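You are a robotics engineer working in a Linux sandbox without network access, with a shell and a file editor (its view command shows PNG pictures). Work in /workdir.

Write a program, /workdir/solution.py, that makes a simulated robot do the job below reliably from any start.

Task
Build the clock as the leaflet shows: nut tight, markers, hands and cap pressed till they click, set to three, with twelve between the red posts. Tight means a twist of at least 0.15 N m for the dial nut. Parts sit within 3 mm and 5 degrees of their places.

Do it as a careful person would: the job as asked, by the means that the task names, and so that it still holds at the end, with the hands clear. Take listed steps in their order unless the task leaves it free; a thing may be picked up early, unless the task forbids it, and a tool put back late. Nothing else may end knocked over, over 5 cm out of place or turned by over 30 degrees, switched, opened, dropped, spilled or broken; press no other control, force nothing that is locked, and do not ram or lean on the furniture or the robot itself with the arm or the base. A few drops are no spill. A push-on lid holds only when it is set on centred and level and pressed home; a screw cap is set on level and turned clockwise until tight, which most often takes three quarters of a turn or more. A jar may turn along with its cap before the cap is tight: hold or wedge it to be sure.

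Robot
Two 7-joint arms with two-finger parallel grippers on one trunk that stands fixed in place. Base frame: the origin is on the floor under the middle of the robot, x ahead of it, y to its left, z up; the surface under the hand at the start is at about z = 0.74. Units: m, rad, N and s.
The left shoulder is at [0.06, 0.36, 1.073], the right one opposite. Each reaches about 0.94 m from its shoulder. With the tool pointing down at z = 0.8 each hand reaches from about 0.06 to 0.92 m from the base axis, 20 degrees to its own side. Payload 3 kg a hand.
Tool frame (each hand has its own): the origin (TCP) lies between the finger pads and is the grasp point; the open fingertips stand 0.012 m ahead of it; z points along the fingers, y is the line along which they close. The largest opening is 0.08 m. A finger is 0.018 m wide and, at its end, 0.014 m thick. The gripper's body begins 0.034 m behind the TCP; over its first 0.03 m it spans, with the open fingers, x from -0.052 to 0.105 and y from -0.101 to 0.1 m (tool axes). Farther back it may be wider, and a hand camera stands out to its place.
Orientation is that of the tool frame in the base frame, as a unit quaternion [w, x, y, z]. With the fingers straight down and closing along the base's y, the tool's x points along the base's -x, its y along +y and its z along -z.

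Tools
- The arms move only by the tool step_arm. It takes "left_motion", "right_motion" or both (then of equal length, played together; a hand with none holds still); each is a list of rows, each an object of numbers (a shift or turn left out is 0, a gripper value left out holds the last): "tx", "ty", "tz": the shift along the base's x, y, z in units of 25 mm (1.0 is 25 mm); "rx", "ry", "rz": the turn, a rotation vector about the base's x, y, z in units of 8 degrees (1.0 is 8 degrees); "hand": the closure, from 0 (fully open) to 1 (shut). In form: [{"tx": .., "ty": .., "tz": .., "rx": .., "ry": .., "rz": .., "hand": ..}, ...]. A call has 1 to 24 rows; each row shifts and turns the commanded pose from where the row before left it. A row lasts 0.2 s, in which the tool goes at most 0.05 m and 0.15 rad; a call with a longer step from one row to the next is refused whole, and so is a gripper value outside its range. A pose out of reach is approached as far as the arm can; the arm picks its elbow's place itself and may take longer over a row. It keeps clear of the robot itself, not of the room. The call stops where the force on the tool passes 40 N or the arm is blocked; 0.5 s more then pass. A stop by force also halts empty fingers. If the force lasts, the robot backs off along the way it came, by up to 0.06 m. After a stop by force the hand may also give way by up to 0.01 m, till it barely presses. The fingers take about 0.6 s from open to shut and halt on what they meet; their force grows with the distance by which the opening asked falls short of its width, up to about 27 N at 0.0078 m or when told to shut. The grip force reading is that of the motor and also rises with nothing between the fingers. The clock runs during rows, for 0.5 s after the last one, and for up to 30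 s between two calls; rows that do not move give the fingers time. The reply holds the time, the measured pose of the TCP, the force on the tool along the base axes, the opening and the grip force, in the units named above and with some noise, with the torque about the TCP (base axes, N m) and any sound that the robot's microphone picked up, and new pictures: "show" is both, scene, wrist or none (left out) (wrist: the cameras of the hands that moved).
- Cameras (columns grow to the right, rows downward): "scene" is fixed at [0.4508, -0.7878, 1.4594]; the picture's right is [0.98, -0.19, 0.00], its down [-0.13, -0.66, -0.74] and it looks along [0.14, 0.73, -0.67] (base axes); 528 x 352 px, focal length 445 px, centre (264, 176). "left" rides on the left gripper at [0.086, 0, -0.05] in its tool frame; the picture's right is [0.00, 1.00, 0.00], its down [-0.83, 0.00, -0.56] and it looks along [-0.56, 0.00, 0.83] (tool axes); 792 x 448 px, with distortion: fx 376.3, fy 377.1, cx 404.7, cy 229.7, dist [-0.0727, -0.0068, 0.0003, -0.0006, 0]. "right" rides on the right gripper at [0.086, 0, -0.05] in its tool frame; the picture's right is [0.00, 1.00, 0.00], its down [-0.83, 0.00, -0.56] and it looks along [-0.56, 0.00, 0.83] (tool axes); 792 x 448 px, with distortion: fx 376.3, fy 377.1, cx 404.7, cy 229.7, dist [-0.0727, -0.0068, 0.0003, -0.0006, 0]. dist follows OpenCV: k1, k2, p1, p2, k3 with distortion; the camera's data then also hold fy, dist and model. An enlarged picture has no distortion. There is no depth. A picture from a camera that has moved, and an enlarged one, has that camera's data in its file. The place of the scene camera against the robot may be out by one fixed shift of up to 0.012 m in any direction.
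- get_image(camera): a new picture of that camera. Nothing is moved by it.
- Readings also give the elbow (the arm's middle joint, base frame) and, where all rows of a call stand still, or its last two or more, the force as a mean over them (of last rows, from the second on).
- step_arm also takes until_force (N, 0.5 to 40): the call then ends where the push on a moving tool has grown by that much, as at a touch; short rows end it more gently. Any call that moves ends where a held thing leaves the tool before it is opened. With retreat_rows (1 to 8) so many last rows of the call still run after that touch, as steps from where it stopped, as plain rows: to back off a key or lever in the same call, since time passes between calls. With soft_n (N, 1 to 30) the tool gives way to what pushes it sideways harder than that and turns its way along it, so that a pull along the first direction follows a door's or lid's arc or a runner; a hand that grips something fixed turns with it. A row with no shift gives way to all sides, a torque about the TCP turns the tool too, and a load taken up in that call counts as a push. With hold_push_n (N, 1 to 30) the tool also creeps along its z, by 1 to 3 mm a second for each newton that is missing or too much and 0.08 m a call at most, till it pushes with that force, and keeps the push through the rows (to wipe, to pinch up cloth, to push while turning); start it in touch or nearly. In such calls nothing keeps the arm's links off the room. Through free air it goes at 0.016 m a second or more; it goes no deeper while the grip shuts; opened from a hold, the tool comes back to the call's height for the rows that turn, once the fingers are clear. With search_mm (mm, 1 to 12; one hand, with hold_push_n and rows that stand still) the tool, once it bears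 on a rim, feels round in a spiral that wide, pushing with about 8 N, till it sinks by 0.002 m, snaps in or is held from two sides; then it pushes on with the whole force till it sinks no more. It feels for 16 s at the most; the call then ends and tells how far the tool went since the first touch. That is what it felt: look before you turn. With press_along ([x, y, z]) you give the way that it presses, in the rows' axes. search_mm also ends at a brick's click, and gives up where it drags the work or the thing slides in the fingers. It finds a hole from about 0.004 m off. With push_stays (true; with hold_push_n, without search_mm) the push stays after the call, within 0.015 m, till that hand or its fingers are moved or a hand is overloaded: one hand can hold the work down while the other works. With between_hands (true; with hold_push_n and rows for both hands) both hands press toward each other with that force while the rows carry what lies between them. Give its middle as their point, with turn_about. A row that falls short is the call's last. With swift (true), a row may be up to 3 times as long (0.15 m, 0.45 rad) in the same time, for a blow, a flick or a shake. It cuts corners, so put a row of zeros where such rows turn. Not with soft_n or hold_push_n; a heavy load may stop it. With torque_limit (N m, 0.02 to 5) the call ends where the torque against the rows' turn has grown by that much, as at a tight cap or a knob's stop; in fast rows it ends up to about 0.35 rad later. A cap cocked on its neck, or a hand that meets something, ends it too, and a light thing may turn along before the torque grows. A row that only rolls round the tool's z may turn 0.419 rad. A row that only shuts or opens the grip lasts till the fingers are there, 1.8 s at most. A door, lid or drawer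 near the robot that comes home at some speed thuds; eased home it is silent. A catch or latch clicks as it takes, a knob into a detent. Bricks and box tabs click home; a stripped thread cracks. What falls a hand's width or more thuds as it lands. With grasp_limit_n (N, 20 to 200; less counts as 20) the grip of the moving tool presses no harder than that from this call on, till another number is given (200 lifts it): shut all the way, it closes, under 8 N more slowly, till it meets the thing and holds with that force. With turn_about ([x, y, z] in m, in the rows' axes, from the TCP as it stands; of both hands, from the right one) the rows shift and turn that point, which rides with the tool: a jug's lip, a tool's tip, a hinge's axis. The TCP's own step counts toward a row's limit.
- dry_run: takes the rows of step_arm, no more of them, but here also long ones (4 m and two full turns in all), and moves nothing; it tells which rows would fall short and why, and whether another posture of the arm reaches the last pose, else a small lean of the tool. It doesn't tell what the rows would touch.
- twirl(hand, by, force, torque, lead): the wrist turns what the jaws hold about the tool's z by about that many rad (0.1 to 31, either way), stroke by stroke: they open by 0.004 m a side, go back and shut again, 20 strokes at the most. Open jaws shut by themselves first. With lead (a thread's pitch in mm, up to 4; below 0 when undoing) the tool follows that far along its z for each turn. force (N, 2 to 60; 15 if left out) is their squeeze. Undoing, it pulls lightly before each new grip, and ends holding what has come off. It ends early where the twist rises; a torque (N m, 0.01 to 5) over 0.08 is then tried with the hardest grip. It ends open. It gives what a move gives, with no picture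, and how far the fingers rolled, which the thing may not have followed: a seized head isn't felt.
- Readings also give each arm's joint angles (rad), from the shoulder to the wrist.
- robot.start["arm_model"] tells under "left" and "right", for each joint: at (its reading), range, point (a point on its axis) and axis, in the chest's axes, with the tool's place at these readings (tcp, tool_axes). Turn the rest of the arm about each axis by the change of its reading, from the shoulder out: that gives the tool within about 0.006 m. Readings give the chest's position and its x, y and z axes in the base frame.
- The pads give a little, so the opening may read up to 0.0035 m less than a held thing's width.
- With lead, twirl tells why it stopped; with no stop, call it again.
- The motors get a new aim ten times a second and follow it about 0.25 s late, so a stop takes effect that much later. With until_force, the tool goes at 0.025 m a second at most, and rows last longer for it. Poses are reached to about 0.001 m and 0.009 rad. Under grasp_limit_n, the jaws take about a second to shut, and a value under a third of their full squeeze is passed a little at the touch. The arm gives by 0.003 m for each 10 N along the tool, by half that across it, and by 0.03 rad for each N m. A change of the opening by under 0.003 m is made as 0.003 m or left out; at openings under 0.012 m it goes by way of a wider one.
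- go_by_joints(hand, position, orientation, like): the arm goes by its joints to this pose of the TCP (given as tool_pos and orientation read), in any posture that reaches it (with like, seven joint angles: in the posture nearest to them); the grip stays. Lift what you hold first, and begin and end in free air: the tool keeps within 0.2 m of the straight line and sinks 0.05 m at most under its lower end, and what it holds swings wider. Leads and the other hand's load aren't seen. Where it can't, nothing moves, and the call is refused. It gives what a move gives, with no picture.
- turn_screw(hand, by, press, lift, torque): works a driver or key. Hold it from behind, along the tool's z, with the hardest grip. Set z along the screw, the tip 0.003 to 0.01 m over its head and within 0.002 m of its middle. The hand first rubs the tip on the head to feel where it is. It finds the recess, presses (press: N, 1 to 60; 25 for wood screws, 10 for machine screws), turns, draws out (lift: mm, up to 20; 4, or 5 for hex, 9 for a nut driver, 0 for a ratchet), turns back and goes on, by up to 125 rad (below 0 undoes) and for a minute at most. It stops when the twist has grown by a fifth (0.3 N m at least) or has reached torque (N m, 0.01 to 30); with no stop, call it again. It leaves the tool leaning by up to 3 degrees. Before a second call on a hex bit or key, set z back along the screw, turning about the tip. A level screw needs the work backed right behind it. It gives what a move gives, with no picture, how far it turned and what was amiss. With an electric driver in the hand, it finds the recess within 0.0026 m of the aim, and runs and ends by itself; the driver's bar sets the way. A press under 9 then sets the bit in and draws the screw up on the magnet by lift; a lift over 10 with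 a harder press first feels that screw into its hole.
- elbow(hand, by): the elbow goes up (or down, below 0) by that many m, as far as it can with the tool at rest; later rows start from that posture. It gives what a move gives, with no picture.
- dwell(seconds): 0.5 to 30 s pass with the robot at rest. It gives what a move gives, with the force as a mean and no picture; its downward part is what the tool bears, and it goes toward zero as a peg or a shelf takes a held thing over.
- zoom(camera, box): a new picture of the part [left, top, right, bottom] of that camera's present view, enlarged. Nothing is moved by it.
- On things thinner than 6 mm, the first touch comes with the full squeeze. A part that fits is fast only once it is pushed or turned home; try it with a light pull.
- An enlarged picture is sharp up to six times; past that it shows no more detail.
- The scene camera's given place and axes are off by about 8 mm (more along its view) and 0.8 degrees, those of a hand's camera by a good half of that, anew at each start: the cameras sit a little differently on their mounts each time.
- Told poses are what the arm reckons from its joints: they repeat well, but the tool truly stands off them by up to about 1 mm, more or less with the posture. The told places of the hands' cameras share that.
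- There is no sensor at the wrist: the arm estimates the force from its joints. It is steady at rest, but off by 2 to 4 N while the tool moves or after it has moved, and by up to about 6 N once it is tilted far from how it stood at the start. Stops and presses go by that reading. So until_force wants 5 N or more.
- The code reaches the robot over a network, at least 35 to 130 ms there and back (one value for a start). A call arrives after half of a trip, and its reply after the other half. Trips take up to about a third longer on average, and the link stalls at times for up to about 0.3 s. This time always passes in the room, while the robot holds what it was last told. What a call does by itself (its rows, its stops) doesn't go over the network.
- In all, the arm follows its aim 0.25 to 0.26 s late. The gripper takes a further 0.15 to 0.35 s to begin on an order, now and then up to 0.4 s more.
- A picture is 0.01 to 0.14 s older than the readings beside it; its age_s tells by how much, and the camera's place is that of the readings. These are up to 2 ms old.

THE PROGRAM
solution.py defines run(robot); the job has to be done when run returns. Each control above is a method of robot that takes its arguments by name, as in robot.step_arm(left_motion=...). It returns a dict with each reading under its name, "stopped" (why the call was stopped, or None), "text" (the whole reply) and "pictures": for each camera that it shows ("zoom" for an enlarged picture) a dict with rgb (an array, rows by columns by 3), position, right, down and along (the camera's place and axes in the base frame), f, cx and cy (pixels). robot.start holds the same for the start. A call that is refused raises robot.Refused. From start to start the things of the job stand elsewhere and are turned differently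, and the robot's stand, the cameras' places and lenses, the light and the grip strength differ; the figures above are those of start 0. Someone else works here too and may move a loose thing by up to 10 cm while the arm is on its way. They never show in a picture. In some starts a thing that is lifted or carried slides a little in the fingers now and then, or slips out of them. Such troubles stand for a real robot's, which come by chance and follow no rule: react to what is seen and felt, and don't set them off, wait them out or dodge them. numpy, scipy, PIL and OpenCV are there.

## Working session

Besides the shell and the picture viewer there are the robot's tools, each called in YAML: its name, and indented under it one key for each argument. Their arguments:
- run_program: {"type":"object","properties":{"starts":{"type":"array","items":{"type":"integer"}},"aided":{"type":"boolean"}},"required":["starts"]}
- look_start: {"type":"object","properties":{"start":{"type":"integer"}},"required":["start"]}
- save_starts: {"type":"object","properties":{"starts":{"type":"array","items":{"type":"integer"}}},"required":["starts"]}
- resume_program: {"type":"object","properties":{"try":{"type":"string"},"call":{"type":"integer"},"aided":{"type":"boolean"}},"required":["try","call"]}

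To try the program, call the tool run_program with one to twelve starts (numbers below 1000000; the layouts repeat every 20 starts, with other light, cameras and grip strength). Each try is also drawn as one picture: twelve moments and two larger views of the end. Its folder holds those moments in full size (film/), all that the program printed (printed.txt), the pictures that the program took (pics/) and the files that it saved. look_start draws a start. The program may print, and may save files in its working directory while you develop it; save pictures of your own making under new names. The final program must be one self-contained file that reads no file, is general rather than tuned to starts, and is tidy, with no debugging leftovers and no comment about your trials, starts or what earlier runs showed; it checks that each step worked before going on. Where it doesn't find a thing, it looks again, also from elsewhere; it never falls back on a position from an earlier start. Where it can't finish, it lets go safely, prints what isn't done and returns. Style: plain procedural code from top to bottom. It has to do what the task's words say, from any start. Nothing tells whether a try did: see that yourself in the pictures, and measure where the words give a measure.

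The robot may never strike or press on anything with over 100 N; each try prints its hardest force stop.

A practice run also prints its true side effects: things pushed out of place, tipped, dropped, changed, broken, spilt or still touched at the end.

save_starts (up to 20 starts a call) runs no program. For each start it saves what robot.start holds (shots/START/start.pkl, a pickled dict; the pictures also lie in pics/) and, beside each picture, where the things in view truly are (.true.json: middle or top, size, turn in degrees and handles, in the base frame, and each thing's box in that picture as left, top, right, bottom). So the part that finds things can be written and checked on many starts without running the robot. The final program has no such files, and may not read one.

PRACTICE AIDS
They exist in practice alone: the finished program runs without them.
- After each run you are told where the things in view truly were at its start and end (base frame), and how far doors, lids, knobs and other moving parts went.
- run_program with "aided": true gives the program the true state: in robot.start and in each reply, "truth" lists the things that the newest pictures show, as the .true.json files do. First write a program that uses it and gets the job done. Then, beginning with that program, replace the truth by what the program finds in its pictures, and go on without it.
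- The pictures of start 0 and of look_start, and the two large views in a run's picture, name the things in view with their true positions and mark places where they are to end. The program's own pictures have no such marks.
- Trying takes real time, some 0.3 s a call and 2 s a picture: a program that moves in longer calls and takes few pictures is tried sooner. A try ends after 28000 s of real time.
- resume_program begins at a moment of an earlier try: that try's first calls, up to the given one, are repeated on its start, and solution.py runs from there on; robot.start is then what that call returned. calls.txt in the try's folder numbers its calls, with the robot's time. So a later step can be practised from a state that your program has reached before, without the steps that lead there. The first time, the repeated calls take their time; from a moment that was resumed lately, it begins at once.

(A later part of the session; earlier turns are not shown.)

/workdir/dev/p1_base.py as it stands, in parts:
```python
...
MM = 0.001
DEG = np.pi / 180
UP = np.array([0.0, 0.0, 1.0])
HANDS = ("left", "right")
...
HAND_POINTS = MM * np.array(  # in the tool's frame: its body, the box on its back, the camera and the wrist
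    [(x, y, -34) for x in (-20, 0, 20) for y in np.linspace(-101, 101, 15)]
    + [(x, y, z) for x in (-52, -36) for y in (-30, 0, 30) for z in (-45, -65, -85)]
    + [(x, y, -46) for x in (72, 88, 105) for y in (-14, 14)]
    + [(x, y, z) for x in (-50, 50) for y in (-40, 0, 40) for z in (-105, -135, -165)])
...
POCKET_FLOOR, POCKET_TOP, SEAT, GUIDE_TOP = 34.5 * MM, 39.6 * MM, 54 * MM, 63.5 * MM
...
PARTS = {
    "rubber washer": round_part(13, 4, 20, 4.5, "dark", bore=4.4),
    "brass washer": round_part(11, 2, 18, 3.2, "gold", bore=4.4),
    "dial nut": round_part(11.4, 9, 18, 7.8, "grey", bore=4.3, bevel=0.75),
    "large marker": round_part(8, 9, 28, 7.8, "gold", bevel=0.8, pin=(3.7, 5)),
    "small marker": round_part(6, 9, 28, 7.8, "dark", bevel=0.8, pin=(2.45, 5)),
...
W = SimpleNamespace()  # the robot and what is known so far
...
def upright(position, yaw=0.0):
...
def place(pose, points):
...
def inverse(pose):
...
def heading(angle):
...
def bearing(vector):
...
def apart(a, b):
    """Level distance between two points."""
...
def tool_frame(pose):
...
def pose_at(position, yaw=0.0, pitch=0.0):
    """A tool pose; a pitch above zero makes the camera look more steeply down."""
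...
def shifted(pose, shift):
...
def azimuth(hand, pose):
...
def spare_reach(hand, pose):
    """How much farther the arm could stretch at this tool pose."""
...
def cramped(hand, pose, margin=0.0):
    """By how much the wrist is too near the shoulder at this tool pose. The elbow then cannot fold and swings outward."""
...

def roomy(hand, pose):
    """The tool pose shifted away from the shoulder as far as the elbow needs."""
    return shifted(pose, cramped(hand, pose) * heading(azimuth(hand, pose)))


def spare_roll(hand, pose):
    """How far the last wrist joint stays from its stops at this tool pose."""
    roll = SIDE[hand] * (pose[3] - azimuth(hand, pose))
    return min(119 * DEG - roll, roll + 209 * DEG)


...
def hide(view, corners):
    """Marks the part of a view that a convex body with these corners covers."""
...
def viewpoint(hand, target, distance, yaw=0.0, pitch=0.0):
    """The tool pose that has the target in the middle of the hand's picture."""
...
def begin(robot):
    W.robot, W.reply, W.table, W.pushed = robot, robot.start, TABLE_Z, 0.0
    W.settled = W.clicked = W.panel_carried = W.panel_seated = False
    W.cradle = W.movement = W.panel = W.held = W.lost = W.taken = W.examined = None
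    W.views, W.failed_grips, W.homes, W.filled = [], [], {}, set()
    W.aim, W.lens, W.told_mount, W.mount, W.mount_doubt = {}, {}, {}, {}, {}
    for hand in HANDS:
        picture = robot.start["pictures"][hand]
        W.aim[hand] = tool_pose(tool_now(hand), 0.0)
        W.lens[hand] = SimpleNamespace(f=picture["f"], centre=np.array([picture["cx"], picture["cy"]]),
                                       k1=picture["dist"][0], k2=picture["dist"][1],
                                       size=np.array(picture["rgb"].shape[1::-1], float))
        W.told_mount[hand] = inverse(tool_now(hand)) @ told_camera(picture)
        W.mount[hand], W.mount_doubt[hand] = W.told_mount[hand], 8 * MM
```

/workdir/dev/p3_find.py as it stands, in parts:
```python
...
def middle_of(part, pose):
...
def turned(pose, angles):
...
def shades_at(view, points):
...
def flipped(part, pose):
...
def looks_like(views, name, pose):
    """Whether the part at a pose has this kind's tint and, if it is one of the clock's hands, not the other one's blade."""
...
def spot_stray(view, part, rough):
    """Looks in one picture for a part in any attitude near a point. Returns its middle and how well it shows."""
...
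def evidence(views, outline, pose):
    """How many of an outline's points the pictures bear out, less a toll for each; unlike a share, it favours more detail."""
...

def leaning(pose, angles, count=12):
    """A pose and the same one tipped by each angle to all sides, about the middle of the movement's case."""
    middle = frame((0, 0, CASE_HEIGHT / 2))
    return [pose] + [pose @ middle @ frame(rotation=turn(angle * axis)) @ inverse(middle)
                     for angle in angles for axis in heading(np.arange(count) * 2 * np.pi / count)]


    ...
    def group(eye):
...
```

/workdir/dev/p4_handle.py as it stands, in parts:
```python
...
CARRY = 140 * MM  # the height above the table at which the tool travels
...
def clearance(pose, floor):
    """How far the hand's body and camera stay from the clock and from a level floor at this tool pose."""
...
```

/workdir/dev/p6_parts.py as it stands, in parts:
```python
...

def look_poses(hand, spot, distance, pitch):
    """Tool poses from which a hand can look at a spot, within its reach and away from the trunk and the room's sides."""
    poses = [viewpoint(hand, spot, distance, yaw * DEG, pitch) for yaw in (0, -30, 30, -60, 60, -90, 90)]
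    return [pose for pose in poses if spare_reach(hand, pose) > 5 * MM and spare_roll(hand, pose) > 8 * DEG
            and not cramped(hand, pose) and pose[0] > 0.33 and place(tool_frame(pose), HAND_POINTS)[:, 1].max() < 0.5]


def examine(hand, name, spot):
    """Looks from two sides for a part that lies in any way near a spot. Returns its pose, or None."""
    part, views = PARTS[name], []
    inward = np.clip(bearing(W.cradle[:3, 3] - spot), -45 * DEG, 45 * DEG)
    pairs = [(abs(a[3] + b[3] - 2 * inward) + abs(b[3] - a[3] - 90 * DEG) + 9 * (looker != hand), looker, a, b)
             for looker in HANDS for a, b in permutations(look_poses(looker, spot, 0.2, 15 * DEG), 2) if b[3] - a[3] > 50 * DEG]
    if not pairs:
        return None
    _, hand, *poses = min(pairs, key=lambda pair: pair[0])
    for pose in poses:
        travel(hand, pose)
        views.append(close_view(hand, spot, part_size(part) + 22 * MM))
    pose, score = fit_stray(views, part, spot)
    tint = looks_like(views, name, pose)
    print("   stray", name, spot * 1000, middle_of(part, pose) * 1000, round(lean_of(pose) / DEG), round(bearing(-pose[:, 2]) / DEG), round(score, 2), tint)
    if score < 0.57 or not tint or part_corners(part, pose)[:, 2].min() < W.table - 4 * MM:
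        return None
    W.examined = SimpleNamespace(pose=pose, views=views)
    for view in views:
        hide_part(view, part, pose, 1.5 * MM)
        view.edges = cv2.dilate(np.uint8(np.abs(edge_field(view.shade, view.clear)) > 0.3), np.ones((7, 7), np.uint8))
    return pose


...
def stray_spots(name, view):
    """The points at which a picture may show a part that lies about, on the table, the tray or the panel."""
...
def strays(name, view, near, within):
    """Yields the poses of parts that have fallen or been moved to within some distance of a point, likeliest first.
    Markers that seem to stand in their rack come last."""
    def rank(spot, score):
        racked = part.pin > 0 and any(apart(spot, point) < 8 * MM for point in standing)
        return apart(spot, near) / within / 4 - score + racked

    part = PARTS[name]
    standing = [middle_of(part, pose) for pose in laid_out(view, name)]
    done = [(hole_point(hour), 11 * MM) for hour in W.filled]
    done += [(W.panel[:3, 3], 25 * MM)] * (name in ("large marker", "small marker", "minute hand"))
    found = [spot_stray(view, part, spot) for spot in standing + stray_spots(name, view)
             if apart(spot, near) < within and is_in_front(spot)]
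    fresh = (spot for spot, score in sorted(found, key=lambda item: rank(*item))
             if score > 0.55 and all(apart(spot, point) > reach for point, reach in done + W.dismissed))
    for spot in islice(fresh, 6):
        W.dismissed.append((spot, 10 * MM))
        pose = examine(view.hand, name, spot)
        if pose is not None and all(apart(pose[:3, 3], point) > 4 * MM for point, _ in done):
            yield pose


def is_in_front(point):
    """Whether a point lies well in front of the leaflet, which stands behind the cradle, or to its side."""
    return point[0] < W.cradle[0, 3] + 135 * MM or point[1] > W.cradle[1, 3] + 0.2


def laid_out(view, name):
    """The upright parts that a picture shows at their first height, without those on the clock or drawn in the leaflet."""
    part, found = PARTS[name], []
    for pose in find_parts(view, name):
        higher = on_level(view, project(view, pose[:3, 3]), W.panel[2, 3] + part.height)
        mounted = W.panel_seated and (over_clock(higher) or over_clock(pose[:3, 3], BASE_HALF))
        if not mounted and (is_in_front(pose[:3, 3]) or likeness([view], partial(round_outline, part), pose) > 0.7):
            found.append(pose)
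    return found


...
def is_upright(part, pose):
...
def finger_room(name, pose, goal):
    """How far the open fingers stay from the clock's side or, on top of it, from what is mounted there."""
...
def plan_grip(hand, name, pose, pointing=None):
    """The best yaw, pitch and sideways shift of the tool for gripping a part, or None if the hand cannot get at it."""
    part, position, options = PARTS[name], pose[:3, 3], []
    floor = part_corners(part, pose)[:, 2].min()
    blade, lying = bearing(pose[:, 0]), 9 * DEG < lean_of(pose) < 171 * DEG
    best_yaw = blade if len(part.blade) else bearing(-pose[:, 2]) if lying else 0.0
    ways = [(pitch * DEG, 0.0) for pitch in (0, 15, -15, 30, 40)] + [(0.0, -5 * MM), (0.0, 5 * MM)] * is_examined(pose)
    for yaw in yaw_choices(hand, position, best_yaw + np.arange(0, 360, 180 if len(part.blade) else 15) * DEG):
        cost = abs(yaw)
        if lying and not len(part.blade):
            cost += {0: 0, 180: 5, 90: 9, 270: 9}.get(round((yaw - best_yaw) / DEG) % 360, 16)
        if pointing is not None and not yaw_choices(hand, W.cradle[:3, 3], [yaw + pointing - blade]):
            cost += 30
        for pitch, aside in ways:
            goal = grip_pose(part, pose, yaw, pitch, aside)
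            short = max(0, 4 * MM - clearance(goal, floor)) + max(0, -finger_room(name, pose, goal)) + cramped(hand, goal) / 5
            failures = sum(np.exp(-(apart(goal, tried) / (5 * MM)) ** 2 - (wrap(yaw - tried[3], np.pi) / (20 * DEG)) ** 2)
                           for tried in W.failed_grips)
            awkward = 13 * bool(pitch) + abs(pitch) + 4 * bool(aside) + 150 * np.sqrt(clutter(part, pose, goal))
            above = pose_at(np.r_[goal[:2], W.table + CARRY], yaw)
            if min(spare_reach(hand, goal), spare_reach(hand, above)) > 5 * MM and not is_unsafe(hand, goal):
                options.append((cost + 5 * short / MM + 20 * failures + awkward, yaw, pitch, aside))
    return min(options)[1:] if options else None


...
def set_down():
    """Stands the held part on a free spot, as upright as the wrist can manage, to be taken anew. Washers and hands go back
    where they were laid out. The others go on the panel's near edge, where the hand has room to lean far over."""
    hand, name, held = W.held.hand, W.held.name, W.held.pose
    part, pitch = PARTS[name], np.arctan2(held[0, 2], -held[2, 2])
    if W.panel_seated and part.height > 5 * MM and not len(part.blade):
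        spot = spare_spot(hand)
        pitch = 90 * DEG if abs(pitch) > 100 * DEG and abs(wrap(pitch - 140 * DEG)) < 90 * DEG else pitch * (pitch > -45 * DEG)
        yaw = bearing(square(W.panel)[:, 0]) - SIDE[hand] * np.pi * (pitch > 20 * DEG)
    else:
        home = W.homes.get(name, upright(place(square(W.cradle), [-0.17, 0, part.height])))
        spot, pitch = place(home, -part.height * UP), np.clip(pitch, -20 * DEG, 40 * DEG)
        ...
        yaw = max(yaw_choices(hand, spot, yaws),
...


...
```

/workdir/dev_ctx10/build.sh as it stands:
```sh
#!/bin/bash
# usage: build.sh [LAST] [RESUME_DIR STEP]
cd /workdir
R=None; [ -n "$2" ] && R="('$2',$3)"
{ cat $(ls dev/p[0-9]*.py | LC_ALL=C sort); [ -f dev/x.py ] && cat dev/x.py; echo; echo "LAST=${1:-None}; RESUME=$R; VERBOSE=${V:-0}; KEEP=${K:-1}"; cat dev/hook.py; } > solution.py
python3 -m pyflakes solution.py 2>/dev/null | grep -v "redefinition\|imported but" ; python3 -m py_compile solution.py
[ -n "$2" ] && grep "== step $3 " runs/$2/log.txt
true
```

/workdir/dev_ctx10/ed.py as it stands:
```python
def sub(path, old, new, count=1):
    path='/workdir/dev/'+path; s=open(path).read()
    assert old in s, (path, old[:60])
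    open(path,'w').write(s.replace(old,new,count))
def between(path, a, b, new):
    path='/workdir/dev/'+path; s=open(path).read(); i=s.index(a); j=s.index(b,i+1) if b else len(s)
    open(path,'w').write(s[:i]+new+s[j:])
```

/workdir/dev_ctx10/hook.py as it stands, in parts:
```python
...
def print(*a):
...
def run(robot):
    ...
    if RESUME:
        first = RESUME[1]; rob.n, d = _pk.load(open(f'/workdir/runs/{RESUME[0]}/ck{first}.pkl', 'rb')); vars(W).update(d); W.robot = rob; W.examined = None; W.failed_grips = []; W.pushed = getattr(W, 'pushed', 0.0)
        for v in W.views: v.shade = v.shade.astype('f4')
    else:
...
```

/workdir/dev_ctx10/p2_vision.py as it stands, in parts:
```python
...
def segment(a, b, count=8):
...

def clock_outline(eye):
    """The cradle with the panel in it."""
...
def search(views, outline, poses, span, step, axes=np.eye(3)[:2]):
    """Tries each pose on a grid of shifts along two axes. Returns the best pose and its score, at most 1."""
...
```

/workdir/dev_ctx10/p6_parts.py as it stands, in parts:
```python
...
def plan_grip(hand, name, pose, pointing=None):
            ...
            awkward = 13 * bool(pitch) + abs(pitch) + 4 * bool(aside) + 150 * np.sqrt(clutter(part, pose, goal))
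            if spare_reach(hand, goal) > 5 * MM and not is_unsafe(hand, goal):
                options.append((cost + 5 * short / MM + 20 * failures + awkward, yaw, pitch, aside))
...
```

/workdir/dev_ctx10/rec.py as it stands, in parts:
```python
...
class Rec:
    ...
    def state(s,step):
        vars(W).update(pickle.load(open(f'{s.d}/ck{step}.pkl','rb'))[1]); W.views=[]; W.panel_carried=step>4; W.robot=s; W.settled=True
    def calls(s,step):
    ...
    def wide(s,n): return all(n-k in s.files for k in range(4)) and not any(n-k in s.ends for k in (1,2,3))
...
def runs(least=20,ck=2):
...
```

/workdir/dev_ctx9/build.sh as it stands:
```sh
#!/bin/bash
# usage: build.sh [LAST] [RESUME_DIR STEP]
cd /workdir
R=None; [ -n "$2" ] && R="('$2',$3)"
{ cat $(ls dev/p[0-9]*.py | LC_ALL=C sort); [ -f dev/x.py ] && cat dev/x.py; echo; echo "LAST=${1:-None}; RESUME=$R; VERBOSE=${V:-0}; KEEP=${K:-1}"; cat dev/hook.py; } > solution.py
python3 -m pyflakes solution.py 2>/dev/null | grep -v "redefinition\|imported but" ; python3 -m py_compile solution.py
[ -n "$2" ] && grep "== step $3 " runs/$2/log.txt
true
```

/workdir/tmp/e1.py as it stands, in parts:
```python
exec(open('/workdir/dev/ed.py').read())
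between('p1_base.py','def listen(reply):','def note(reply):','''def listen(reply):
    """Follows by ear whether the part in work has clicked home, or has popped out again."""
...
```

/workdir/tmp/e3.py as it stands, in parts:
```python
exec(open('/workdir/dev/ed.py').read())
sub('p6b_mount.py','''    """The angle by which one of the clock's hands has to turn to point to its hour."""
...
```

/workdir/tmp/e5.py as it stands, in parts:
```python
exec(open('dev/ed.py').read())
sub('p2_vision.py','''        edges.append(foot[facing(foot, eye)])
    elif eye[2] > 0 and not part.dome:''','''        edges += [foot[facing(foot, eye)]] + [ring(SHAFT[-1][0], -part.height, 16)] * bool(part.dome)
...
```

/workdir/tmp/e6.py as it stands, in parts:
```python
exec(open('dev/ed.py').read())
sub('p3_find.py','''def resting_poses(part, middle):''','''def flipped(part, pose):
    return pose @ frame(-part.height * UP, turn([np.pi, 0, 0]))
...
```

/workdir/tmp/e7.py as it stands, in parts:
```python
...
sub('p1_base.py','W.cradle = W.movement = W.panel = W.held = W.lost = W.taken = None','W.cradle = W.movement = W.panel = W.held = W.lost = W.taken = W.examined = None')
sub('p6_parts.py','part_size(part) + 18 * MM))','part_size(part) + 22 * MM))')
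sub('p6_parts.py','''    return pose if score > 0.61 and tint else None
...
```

View /workdir/tmp/a.png

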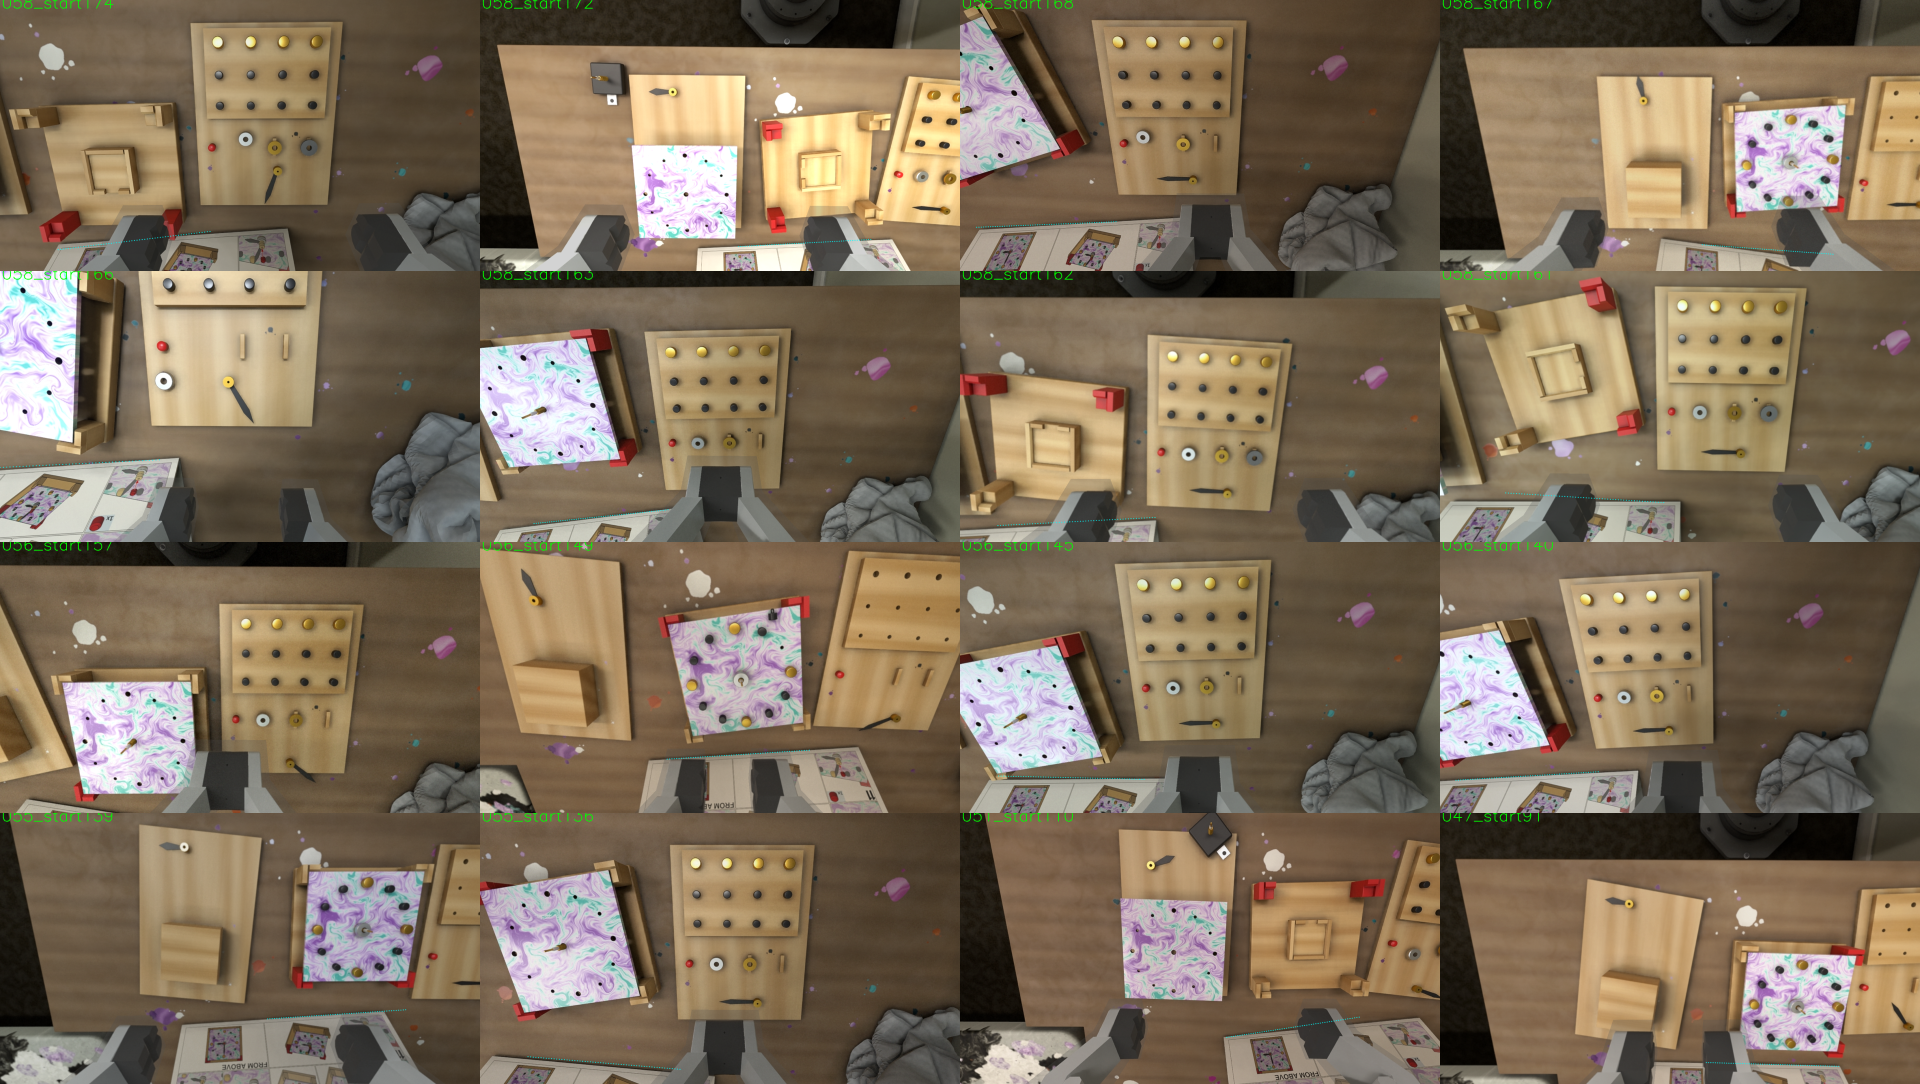

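```bash
cd /workdir && cat > /tmp/e.py <<'E'
exec(open('/workdir/dev/ed.py').read())
sub('p2_vision.py','''def clock_outline(eye):''','''def leaflet_outline(eye):
    """A stretch of the edge on which the leaflet stands."""
    return segment((0, -0.15, 0), (0, 0.15, 0), 60)


def clock_outline(eye):''')
sub('p3_find.py','''def leaning(pose''','''def find_leaflet(view):
    """The foot of the leaflet, which stands behind the cradle, with x toward its back, or None."""
    view = SimpleNamespace(**{**vars(view), "clear": view.clear.copy(), "fields": {}})
    hide(view, place(W.cradle, [(x, y, z) for x in (-0.106, 0.106) for y in (-0.106, 0.106) for z in (0, GUIDE_TOP)]))
    poses = turned(upright(W.cradle[:3, 3] + [0.22, 0, 0]), np.arange(-20, 20, 0.5) * DEG)
    pose, score = search([view], leaflet_outline, poses, 0.1, 2 * MM, np.diag([1, 0, 0])[:2])
    return pose if score > 0.68 else None


def leaning(pose''')
between('p6_parts.py','def is_in_front','def laid_out','''def is_in_front(point):
    """Whether a point lies in front of the leaflet or to its side; by a wide margin while the leaflet has not been seen."""
    if W.leaflet is None:
        return point[0] < W.cradle[0, 3] + 135 * MM or point[1] > W.cradle[1, 3] + 0.2
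    return leaflet_room([point]) > 15 * MM


''')
sub('p6_parts.py','''def look_poses(''','''def leaflet_room(points):
    """How far these points stay in front of the leaflet, which leans back, once it has been seen."""
    if W.leaflet is None:
        return np.inf
    x, y, z = place(inverse(W.leaflet), points).T
    return np.maximum(0.4 * z - x, np.abs(y) - 0.33).min()


def look_poses(''')
between('p6_parts.py','def look_poses(','def examine','''def look_poses(hand, spot, distance, pitch):
    """Tool poses from which a hand can look at a spot, in its reach and away from the trunk, the leaflet and the room's side."""
    def is_free(pose):
        body = place(tool_frame(pose), HAND_POINTS)
        return pose[0] > 0.33 and body[:, 1].max() < 0.5 and leaflet_room(body) > 10 * MM and not cramped(hand, pose)

    poses = [viewpoint(hand, spot, distance, yaw * DEG, pitch) for yaw in (0, -30, 30, -60, 60, -90, 90)]
    return [pose for pose in poses if spare_reach(hand, pose) > 5 * MM and spare_roll(hand, pose) > 8 * DEG and is_free(pose)]


''')
sub('p6_parts.py','''    part = PARTS[name]
    standing =''','''    part, leaflet = PARTS[name], find_leaflet(view)
    W.leaflet = W.leaflet if leaflet is None else leaflet
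    standing =''')
sub('p6_parts.py','''            short = max(0, 4 * MM - clearance(goal, floor)) + max(0, -finger_room(name, pose, goal)) + cramped(hand, goal) / 5
''','''            room = min(clearance(goal, floor), leaflet_room(place(tool_frame(goal), HAND_POINTS)))
            short = max(0, 4 * MM - room) + max(0, -finger_room(name, pose, goal)) + cramped(hand, goal) / 5
''')
sub('p1_base.py','W.cradle = W.movement = W.panel = W.held','W.cradle = W.movement = W.panel = W.leaflet = W.held')
sub('hook.py',"W.examined = None; W.failed_grips","W.examined = None; W.leaflet = getattr(W, 'leaflet', None); W.panel_carried = first > 4; W.failed_grips")
sub('rec.py','W.views=[];','W.views=[]; W.leaflet=None;')
E
python3 /tmp/e.py; cat > dev/t49.py <<'E'
exec(open('/workdir/dev/rec.py').read())
for run in runs(20,3)[::-1]:
    if run[:3]<'055': continue
    r=Rec(run); r.state(3)
    ws=[n for n in r.ends if n in r.files and r.wide(n)][:14]
    out=[]
    for n in ws:
        t=time.time(); p=find_leaflet(r.view(n)); 
        out.append('-' if p is None else f'{(p[0,3]-W.cradle[0,3])*1000:.0f}/{bearing(p[:,0])/DEG:.0f}')
    print(run[4:],*out,round(time.time()-t,1),flush=True)
E
timeout 560 python3 dev/t49.py
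```

```text
start174 - - - - - 1.4
start172 178/4 182/4 182/4 180/4 1.4
start168 - - - - - 252/4 - 1.4
start167 230/-9 - 230/-10 228/-9 230/-10 228/-9 1.4
start166 162/4 162/4 162/5 166/2 160/4 - - 162/4 162/5 1.4
start163 - - - - - - 262/9 - - 262/9 - - 1.6
start162 170/0 164/2 164/3 - 164/3 1.6
start161 234/0 238/0 238/0 234/0 1.5
start157 - - - - - 1.3
start154 - - - - - - 1.2
start149 188/1 - - - - - - - - - 186/4 - - 186/4 1.2
start148 250/1 - - - 252/4 250/3 1.5
start146 162/4 162/4 162/4 162/4 162/5 - 1.5
start145 - - - - 172/-0 - - - - 172/-0 1.6
start143 - - - - 262/9 - - - - 262/9 - - 264/8 - 1.2
start140 - - - - 190/4 186/0 1.4
start139 186/4 184/4 184/4 186/4 188/4 1.4
start136 242/-4 244/-7 248/-6 242/-4 1.5
start134 - - - - - - - 142/4 - - - 250/-0 - - 1.2
start132 182/3 - 182/3 182/4 182/3 1.5
start129 - - - - 188/4 - - - - - - 1.5
start128 - - - - - - 250/5 - - 252/4 254/4 - - - 1.3
start126 162/4 166/5 166/6 162/4 164/5 1.3
start125 - - - - - - - 174/0 - - - 180/2 - - 1.6
start121 236/0 236/0 236/0 236/0 - 236/0 1.3Traceback (most recent call last):
  File "/workdir/dev/t49.py", line 8, in <module>
    t=time.time(); p=find_leaflet(r.view(n));
                     ~~~~~~~~~~~~^^^^^^^^^^^
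  File "<string>", line 960, in find_leaflet
  File "<string>", line 99, in place
TypeError: 'NoneType' object is not subscriptable
```

```bash
cd /workdir && cat > /tmp/e.py <<'E'
exec(open('/workdir/dev/ed.py').read())
sub('p3_find.py','''    return pose if score > 0.68 else None
''','''    table, paper = (shades_at(view, place(pose, leaflet_outline(None)[:, :3] + [x * MM, 0, 0])) @ [1, 0, -1] for x in (-10, 5))
    return pose if score > 0.68 and table.size * paper.size and np.median(table) > np.median(paper) + 0.12 else None
''')
sub('p3_find.py','''with x toward its back, or None."""''','''with x toward its back, or None. The table is the redder."""''')
E
python3 /tmp/e.py; sed -i "s/if run\[:3\]<'055': continue/if run[:3]<'055' or int(run[9:])%20 not in (14,6,8,3,0,5) or run[9:] in ('123','137','120'): continue/" dev/t49.py; timeout 560 python3 dev/t49.py;  dev/build.sh 19 055_start128 18
```

```text
start174 - - - - - 1.4
start168 - - - - - 252/4 - 1.2
start166 162/4 162/4 162/5 166/2 160/4 - - 162/4 162/5 1.5
start163 - - - - - - 262/9 - - 262/9 - - 1.4
start154 - - - - - - 1.6
start148 250/1 - - - 252/4 250/3 1.5
start146 162/4 162/4 162/4 162/4 162/5 - 1.4
start145 - - - - 172/-0 - - - - 172/-0 1.3
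start143 - - - - 262/9 - - - - 262/9 - - 264/8 - 1.3
start140 - - - - 190/4 186/0 1.7
start134 - - - - - - - 142/4 - - - - - - 1.2
start128 - - - - - - 250/5 - - 252/4 254/4 - - - 1.0
start126 162/4 166/5 166/6 162/4 164/5 1.6
start125 - - - - - - - 174/0 - - - - - - 1.6
== step 18 small marker 8 call 753 real 1092 elbow y 0.29
```

resume_program:
  try: "055_start128"
  call: 753

```text
start 128: the program ran to its end; ended at 2026 s after 613 calls; force stops 0; side effects: none; picture: runs/059_start128/film.png
truly, at the start (base frame, m): clock cradle middle [0.593, -0.129, 0.772], turned -72.0 degrees; clock movement middle [0.516, -0.388, 0.779], turned 1.0 degrees; rubber washer middle [0.66, 0.214, 0.758], turned -90.0 degrees; poured panel middle [0.695, -0.4, 0.792], turned -83.0 degrees; brass washer middle [0.66, 0.16, 0.757], turned -90.0 degrees; dial nut middle [0.648, 0.094, 0.753], turned 11.0 degrees; large marker middle [0.505, 0.214, 0.761], turned -90.0 degrees; small marker middle [0.549, 0.214, 0.761], turned -90.0 degrees; small marker middle [0.549, 0.168, 0.761], turned -90.0 degrees; large marker middle [0.505, 0.168, 0.761], turned -90.0 degrees; small marker middle [0.549, 0.122, 0.761], turned -90.0 degrees; small marker middle [0.549, 0.076, 0.761], turned -90.0 degrees; large marker middle [0.505, 0.122, 0.761], turned -90.0 degrees; small marker middle [0.593, 0.214, 0.761], turned -90.0 degrees; small marker middle [0.593, 0.168, 0.761], turned -90.0 degrees; large marker middle [0.505, 0.076, 0.761], turned -90.0 degrees
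truly, at the end (base frame, m): clock cradle middle [0.589, -0.13, 0.772], turned -73.0 degrees; clock movement middle [0.598, -0.128, 0.804], turned -73.0 degrees; rubber washer middle [0.589, -0.13, 0.792], turned -91.0 degrees; poured panel middle [0.589, -0.13, 0.797], turned -73.0 degrees; brass washer middle [0.589, -0.13, 0.801], turned -115.0 degrees; dial nut middle [0.589, -0.131, 0.807], turned 17.0 degrees; large marker middle [0.611, -0.2, 0.802], turned -90.0 degrees; small marker middle [0.54, -0.183, 0.802], turned -89.0 degrees; small marker middle [0.605, -0.059, 0.802], turned -90.0 degrees; large marker middle [0.568, -0.06, 0.802], turned -91.0 degrees; small marker middle [0.518, -0.114, 0.802], turned -90.0 degrees; small marker middle [0.573, -0.201, 0.802], turned -76.0 degrees; large marker middle [0.52, -0.151, 0.802], turned -90.0 degrees; small marker middle [0.643, -0.18, 0.802], turned -91.0 degrees; small marker middle [0.799, -0.02, 0.746], turned -96.0 degrees; large marker middle [0.659, -0.108, 0.802], turned -84.0 degrees
small marker 8: the small marker was not found
small marker 8: the small marker could not be gripped
small marker 8: the small marker could not be gripped
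small marker 8: the small marker was not found
small marker 8: the small marker could not be gripped
small marker 8: the small marker was not found
GAVE UP small marker 8
```

```bash
cd /workdir && grep -n "stray\|plan \|Trouble\|grip \[" runs/059_start128/log.txt | cut -c1-130; grep -A8 -m1 "   plan" runs/059_start128/log.txt | cut -c1-170
```

```text
20:   stray small marker [475.75 -56.58 758.61] [468.41 -55.1  763.43] 92 -58 0.24 False
27:   stray small marker [ 526.25 -459.58  758.61] [ 520.54 -447.77  750.14] 178 21 0.45 False
34:   stray small marker [401.92  32.5  758.61] [401.39  24.9  777.04] 18 -23 0.32 True
41:   stray small marker [ 521.42 -470.    758.61] [ 524.13 -479.97  751.62] 27 -36 0.48 True
48:   stray small marker [ 811.33 -415.27  758.61] [ 808.27 -429.5   741.86] 92 11 0.28 True
49:Trouble with the small marker 8: the small marker was not found
80:Trouble with the small marker 8: the small marker could not be gripped
121:Trouble with the small marker 8: the small marker could not be gripped
161:   stray small marker [ 814.78 -416.65  758.61] [ 809.13 -433.05  739.96] 86 0 0.25 True
168:   stray small marker [ 530.78 -468.65  758.61] [ 525.17 -479.8   748.5 ] 12 -19 0.48 True
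175:   stray small marker [475.92 -56.21 758.61] [468.59 -54.68 763.23] 90 -58 0.25 False
182:   stray small marker [ 521.27 -463.13  758.61] [ 522.55 -461.11  744.25] 83 -164 0.33 True
183:Trouble with the small marker 8: the small marker was not found
223:Trouble with the small marker 8: the small marker could not be gripped
264:   stray small marker [ 814.79 -416.67  758.61] [ 809.87 -432.52  744.8 ] 91 -170 0.29 True
271:   stray small marker [ 530.79 -468.67  758.61] [ 524.79 -483.66  753.88] 85 -146 0.24 True
278:   stray small marker [476.13 -56.8  758.61] [469.67 -55.86 741.17] 83 164 0.18 False
285:   stray small marker [402.2   34.5  758.61] [411.42  26.85 738.59] 106 1 0.35 True
286:Trouble with the small marker 8: the small marker was not found
```

```bash
cd /workdir && sed -n 64,81p runs/059_start128/log.txt | cut -c1-170; python3 - <<'E'
exec(open('/workdir/dev/rec.py').read())
r=Rec('055_start128'); r.state(18); part=PARTS['small marker']
for n in (794,822,850):
    v=r.view(n); l=find_leaflet(v); W.leaflet=l if l is not None else W.leaflet
    sp=[s for s in stray_spots('small marker',v) if apart(s,(.8,-.02))<.04]
    print(n,[(s*1000,is_in_front(s),spot_stray(v,part,s)) for s in sp], [p[:3,3] for p in laid_out(v,'small marker')])
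spot=np.array([.799,-.02,.746])
for h in HANDS:
    for yaw in (0,-30,30,-60,60,-90,90):
        for pitch in (15,0,-15):
            p=viewpoint(h,spot,.2,yaw*DEG,pitch*DEG); print(h,yaw,pitch,round(spare_reach(h,p)*1000),round(leaflet_room(place(tool_frame(p),HAND_POINTS))*1000),end=' | ')
        print()
print([[round(spare_reach(h,pose_at(spot+.012*UP,0,p*DEG))*1000) for p in (0,-15,15)] for h in HANDS])
E
```

```text
  #884 t1349 step_arm 1  l [533.8 -79.5 880.6] F[1. 0. 0.] w20.4 
  #885 t1352 step_arm 11  l [ 530.2  169.5 1020.7] F[-1. -1.  0.] w20.4 
  #891 t1356 step_arm 3  l [ 420.3  170.7 1019.4] F[ 0. -0. -1.] w20.4 
  #897 t1360 step_arm 5  l [ 600.6  200.8 1020.1] F[1. 2. 0.] w20.4 
  #903 t1364 step_arm 7  l [ 480.5  -40.2 1040.6] F[-0.  0. -0.] w20.4 
  #909 t1368 step_arm 4  l [ 620.8   20.  1040.1] F[-0. -0. -0.] w20.4 
  #915 t1374 go_by_joints 0 [ 0.03 -0.38 -0.    2.13 -0.    1.39  0.02] l [ 500.3  349.5 1199.9] F[ 1. -0.  0.] w20.4 
  #916 t1376 step_arm 6  r [ 510.1 -299.  1079.2] F[-2. -0. -0.] w20.4 
  #922 t1379 step_arm 1{'hand': 0.7250000000000001}  r [ 510.3 -299.4 1079.1] F[-2. -0.  0.] w20.4 
  #923 t1382 step_arm 11  r [778.9 -23.6 880.9] F[-1.  3. -0.] w20.4 
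   part small marker [788.79 -20.18 768.25] 0.59 True
  #926 t1385 step_arm 2  r [789.  -20.4 801.7] F[-3.  2. -1.] w20.4 
   part small marker [782.94 -19.24 768.25] 0.51 True
  #929 t1388 step_arm 1  r [782.7 -18.8 785.5] F[-2.  2. -0.] w20.4 
  #930 t1390 step_arm 7 {'until_force': 6.0} r [782.8 -18.8 772.9] F[-2.  2. -0.] w20.4 
  #931 t1391 step_arm 1{'hand': 1.0}  r [782.8 -18.7 772.9] F[-2.  2. -0.] w0.0 
Trouble with the small marker 8: the small marker could not be gripped
  #933 t1394 step_arm 1{'hand': 0.9}  r [782.8 -18.7 772.9] F[-2.  2. -0.] w8.1 
794 [(array([788.07,  -9.92, 758.61]), np.True_, (array([ 0.79, -0.01,  0.76]), np.float64(0.7518024230691409)))] [array([ 0.79, -0.01,  0.77])]
822 [(array([786.04, -18.  , 758.61]), np.True_, (array([ 0.78, -0.02,  0.76]), np.float64(0.8348986558614675)))] [array([ 0.78, -0.02,  0.77])]
850 [(array([783.29, -27.  , 758.61]), np.True_, (array([ 0.78, -0.03,  0.76]), np.float64(0.7887261771192886)))] [array([ 0.78, -0.03,  0.77])]
left 0 15 -79 28 | left 0 0 -1 74 | left 0 -15 67 116 | 
left -30 15 -84 12 | left -30 0 4 45 | left -30 -15 82 74 | 
left 30 15 -60 23 | left 30 0 -12 60 | left 30 -15 26 92 | 
left -60 15 -73 -7 | left -60 0 1 10 | left -60 -15 65 23 | 
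left 60 15 -32 -8 | left 60 0 -26 16 | left 60 -15 -29 35 | 
left -90 15 -50 0 | left -90 0 -9 -6 | left -90 -15 22 -16 | 
left 90 15 -3 -12 | left 90 0 -40 -7 | left 90 -15 -83 -7 | 
right 0 15 -61 28 | right 0 0 19 74 | right 0 -15 89 117 | 
right -30 15 -42 11 | right -30 0 9 44 | right -30 -15 50 73 | 
right 30 15 -66 24 | right 30 0 21 62 | right 30 -15 99 94 | 
right -60 15 -14 -10 | right -60 0 -5 8 | right -60 -15 -4 21 | 
right 60 15 -56 -5 | right 60 0 16 19 | right 60 -15 78 39 | 
right -90 15 15 -2 | right -90 0 -19 -9 | right -90 -15 -60 -19 | 
right 90 15 -32 -8 | right 90 0 5 -3 | right 90 -15 33 -2 | 
[[-32, 8, -80], [-14, 26, -64]]
```

```bash
cd /workdir && cat runs/05[1-8]*/log.txt | grep "^   part" | python3 -c "
import sys,re,collections,numpy as np
d=collections.defaultdict(list)
for l in sys.stdin:
    m=re.match(r'   part (.*?) \[.*\] ([\d.-]+)',l); d[m.group(1)].append(float(m.group(2)))
for k,v in d.items(): print(k,len(v),sorted(v)[:14],np.median(v))
"
```

```text
rubber washer 77 [0.11, 0.81, 0.81, 0.83, 0.83, 0.83, 0.83, 0.83, 0.83, 0.83, 0.83, 0.83, 0.83, 0.83] 0.84
brass washer 46 [0.8, 0.8, 0.81, 0.81, 0.81, 0.81, 0.82, 0.82, 0.82, 0.82, 0.82, 0.82, 0.82, 0.82] 0.845
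dial nut 49 [0.01, 0.68, 0.7, 0.71, 0.72, 0.72, 0.72, 0.72, 0.72, 0.73, 0.73, 0.74, 0.74, 0.74] 0.81
large marker 184 [0.86, 0.87, 0.88, 0.89, 0.89, 0.89, 0.89, 0.9, 0.9, 0.9, 0.9, 0.9, 0.9, 0.9] 0.92
small marker 394 [0.18, 0.19, 0.19, 0.21, 0.21, 0.21, 0.21, 0.22, 0.23, 0.26, 0.27, 0.29, 0.3, 0.48] 0.95
hour hand 36 [0.02, 0.56, 0.56, 0.82, 0.85, 0.85, 0.86, 0.86, 0.86, 0.87, 0.87, 0.87, 0.87, 0.87] 0.87
minute hand 40 [0.83, 0.83, 0.83, 0.84, 0.84, 0.84, 0.85, 0.85, 0.86, 0.86, 0.86, 0.86, 0.87, 0.87] 0.88
cap 40 [0.92, 0.92, 0.92, 0.92, 0.93, 0.93, 0.93, 0.93, 0.93, 0.94, 0.94, 0.94, 0.94, 0.94] 0.95
```

```bash
cd /workdir && cat > /tmp/e.py <<'E'
exec(open('/workdir/dev/ed.py').read())
between('p6_parts.py','def look_poses(','def examine','''def look_poses(hand, spot, distance, pitch):
    """Tool poses from which a hand can look at a spot, away from the trunk, the leaflet and the room's side.
    Far out, the tool has to lean less than by this pitch."""
    def is_free(pose):
        body = place(tool_frame(pose), HAND_POINTS)
        return (spare_reach(hand, pose) > 5 * MM and spare_roll(hand, pose) > 8 * DEG and not cramped(hand, pose)
                and pose[0] > 0.33 and body[:, 1].max() < 0.5 and leaflet_room(body) > 10 * MM)

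    poses = [next(filter(is_free, (viewpoint(hand, spot, distance, yaw * DEG, lean) for lean in (pitch, 0, -15 * DEG))), None)
             for yaw in (0, -30, 30, -60, 60, -90, 90)]
    return [pose for pose in poses if pose is not None]


''')
between('p6_parts.py','    if part.pin and evidence(views, detailed, flipped','def is_upright','''    if score < 0.65 or part.pin and evidence(views, detailed, flipped(part, both)) > 0.9 * evidence(views, detailed, both):
        closer = examine(hand, name, middle_of(part, pose))
        if closer is not None and not is_upright(part, closer):
            return closer
    return pose if looks_like(views, name, pose) and (score > 0.65 or not part.pin) else None


''')
E
python3 /tmp/e.py; dev/build.sh 19 055_start128 18
```

```text
== step 18 small marker 8 call 753 real 1092 elbow y 0.29
```

resume_program:
  try: "055_start128"
  call: 753

```text
start 128: the program ran to its end; ended at 3317 s after 1271 calls; force stops 0; side effects: none; picture: runs/060_start128/film.png
truly, at the start (base frame, m): clock cradle middle [0.593, -0.129, 0.772], turned -72.0 degrees; clock movement middle [0.516, -0.388, 0.779], turned 1.0 degrees; rubber washer middle [0.66, 0.214, 0.758], turned -90.0 degrees; poured panel middle [0.695, -0.4, 0.792], turned -83.0 degrees; brass washer middle [0.66, 0.16, 0.757], turned -90.0 degrees; dial nut middle [0.648, 0.094, 0.753], turned 11.0 degrees; large marker middle [0.505, 0.214, 0.761], turned -90.0 degrees; small marker middle [0.549, 0.214, 0.761], turned -90.0 degrees; small marker middle [0.549, 0.168, 0.761], turned -90.0 degrees; large marker middle [0.505, 0.168, 0.761], turned -90.0 degrees; small marker middle [0.549, 0.122, 0.761], turned -90.0 degrees; small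 marker middle [0.549, 0.076, 0.761], turned -90.0 degrees; large marker middle [0.505, 0.122, 0.761], turned -90.0 degrees; small marker middle [0.593, 0.214, 0.761], turned -90.0 degrees; small marker middle [0.593, 0.168, 0.761], turned -90.0 degrees; large marker middle [0.505, 0.076, 0.761], turned -90.0 degrees
truly, at the end (base frame, m): clock cradle middle [0.589, -0.13, 0.772], turned -73.0 degrees; clock movement middle [0.598, -0.128, 0.804], turned -73.0 degrees; poured panel middle [0.589, -0.13, 0.797], turned -73.0 degrees; brass washer middle [0.589, -0.13, 0.801], turned -115.0 degrees; dial nut middle [0.589, -0.131, 0.807], turned 17.0 degrees; large marker middle [0.611, -0.2, 0.802], turned -90.0 degrees; small marker middle [0.54, -0.183, 0.802], turned -89.0 degrees; large marker middle [0.568, -0.06, 0.802], turned -91.0 degrees; small marker middle [0.518, -0.114, 0.802], turned -90.0 degrees; small marker middle [0.573, -0.201, 0.802], turned -76.0 degrees; large marker middle [0.52, -0.151, 0.802], turned -90.0 degrees; small marker middle [0.643, -0.18, 0.802], turned -91.0 degrees; small marker middle [0.799, -0.02, 0.746], turned -96.0 degrees; large marker middle [0.659, -0.108, 0.802], turned -84.0 degrees; small marker middle [0.66, -0.146, 0.802], turned -91.0 degrees; small marker middle [0.639, -0.076, 0.802], turned -165.0 degrees
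small marker 8: the small marker was not found
small marker 8: the small marker was not found
small marker 8: the small marker was not found
small marker 8: the small marker was not found
small marker 8: the small marker was not found
small marker 8: the small marker was not found
GAVE UP small marker 8
```

```bash
cd /workdir && grep -n "stray\|plan \|Trouble\|grip \[\|   part\|set down\|leant\|thud" runs/060_start128/log.txt | cut -c1-150 | head -40
```

```text
21:   stray small marker [870.09 124.58 758.61] [878.93 103.14 747.21] 64 49 0.41 True
30:   stray small marker [ 531.09 -468.92  758.61] [ 526.72 -483.83  740.34] 95 34 0.33 True
39:   stray small marker [921.09 213.58 758.61] [924.03 213.16 764.85] 46 -31 0.01 False
48:   stray small marker [476.39 -56.69 758.61] [469.89 -55.76 740.34] 98 -17 0.22 False
55:   stray small marker [ 526.39 -459.69  758.61] [ 519.56 -448.85  752.73] 177 21 0.47 False
63:   stray small marker [782.79 -24.5  758.61] [797.29 -19.29 746.63] 90 -6 0.72 True
70:   stray small marker [ 542.83 -214.5   758.61] [ 540.12 -208.08  746.5 ] 101 32 0.17 False
77:   stray small marker [402.33  33.   758.61] [401.01  28.81 773.14] 74 -179 0.19 True
84:   stray small marker [ 811.9  -415.75  758.61] [ 810.84 -430.74  741.04] 61 -177 0.29 False
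93:   stray small marker [791.4  -17.75 758.61] [796.94 -18.72 745.17] 92 -6 0.75 True
99:   stray small marker [785.37  -8.39 764.06] [797.11 -15.44 747.34] 94 -4 0.43 True
106:   stray small marker [ 408.79 -167.15  758.61] [ 412.24 -181.48  752.8 ] 73 167 0.28 True
107:Trouble with the small marker 8: the small marker was not found
130:   part small marker [787.61 -21.18 768.59] 0.6 True
132:   part small marker [781.97 -19.18 768.47] 0.51 True
138:   stray small marker [782.07 -19.18 763.87] [796.97 -18.49 747.39] 90 -5 0.67 True
143:   part small marker [788.95 -20.7  767.84] 0.62 True
145:   part small marker [784.42 -19.65 767.94] 0.5 True
151:   stray small marker [783.9  -19.67 763.95] [795.78 -16.81 750.08] 92 -1 0.54 True
158:   stray small marker [782.74 -21.05 764.09] [796.69 -18.52 747.47] 91 -3 0.71 True
165:   stray small marker [ 814.66 -416.23  758.61] [ 804.66 -422.34  761.49] 87 9 0.17 True
172:   stray small marker [ 530.66 -468.23  758.61] [ 524.96 -479.77  748.96] 14 -35 0.47 True
180:   stray small marker [786.66 -18.23 758.61] [796.91 -18.71 746.78] 92 -4 0.72 True
188:   stray small marker [476.18 -56.54 758.61] [469.52 -55.25 741.32] 98 -15 0.24 False
193:   stray small marker [779.4  -30.28 764.09] [797.79 -27.28 744.85] 75 -86 0.1 True
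199:   stray small marker [ 543.65 -213.5   758.61] [ 540.43 -208.23  740.88] 75 -162 0.17 False
206:   stray small marker [402.15  35.   758.61] [408.2   27.66 750.42] 106 1 0.33 False
207:Trouble with the small marker 8: the small marker was not found
234:   part small marker [788.86 -20.1  767.73] 0.61 True
236:   part small marker [784.74 -19.54 767.11] 0.5 True
242:   stray small marker [783.78 -19.57 763.6 ] [797.02 -18.75 746.48] 92 -4 0.71 True
247:   part small marker [789.02 -20.87 768.07] 0.62 True
249:   part small marker [783.24 -19.39 767.75] 0.51 True
255:   stray small marker [782.65 -19.41 763.86] [796.35 -17.82 748.17] 92 -3 0.62 True
262:   stray small marker [784.5  -20.06 764.08] [796.86 -18.24 747.25] 92 -7 0.65 True
269:   stray small marker [ 815.04 -416.69  758.61] [ 795.06 -431.62  768.88] 61 -171 0.33 False
276:   stray small marker [ 531.04 -468.19  758.61] [ 526.16 -483.46  743.01] 95 34 0.32 True
284:   stray small marker [787.54 -18.69 758.61] [797.9  -19.39 745.56] 94 -7 0.72 True
292:   stray small marker [476.24 -56.76 758.61] [468.75 -54.61 763.04] 90 -57 0.29 False
297:   stray small marker [779.88 -30.04 764.09] [797.8  -27.33 745.04] 75 -89 0.1 True
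```

```bash
cd /workdir && cat > /tmp/e.py <<'E'
exec(open('/workdir/dev/ed.py').read())
between('p1_base.py','def roomy(','def spare_roll','''def roomy(hand, pose):
    """The tool pose shifted from or toward the shoulder, as far as the elbow or the arm's length needs."""
    return shifted(pose, (cramped(hand, pose) - max(0.0, 12 * MM - spare_reach(hand, pose))) * heading(azimuth(hand, pose)))


''')
sub('p6_parts.py','''            above = pose_at(np.r_[goal[:2], W.table + CARRY], yaw)
            if min(spare_reach(hand, goal), spare_reach(hand, above)) > 5 * MM and''','''            if spare_reach(hand, goal) > 5 * MM and''')
sub('p6_parts.py','''    part, pitch = PARTS[name], np.arctan2(held[0, 2], -held[2, 2])
''','''    part, pitch = PARTS[name], np.arctan2(held[0, 2], -held[2, 2])
''')
E
python3 /tmp/e.py; grep -n "roomy" dev/p*.py | cut -c1-150; dev/build.sh 19 055_start128 18
```

```text
dev/p1_base.py:304:def roomy(hand, pose):
dev/p5_movement.py:34:        travel(hand, roomy(hand, viewpoint(hand, rough[:3, 3] + 30 * MM * UP, 0.27, 0.0, 15 * DEG)))
dev/p6_parts.py:291:    travel(hand, roomy(hand, pose_at(above, yaw)))
dev/p6_parts.py:298:    move(hand, roomy(hand, pose_at(W.aim[hand][:3], yaw)))
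dev/p6_parts.py:331:        travel(taker, roomy(taker, pose_at(above, yaw)))
dev/p9_run.py:14:            move(hand, roomy(hand, pose_at(W.aim[hand][:3], W.aim[hand][3])))
== step 18 small marker 8 call 753 real 1092 elbow y 0.29
```

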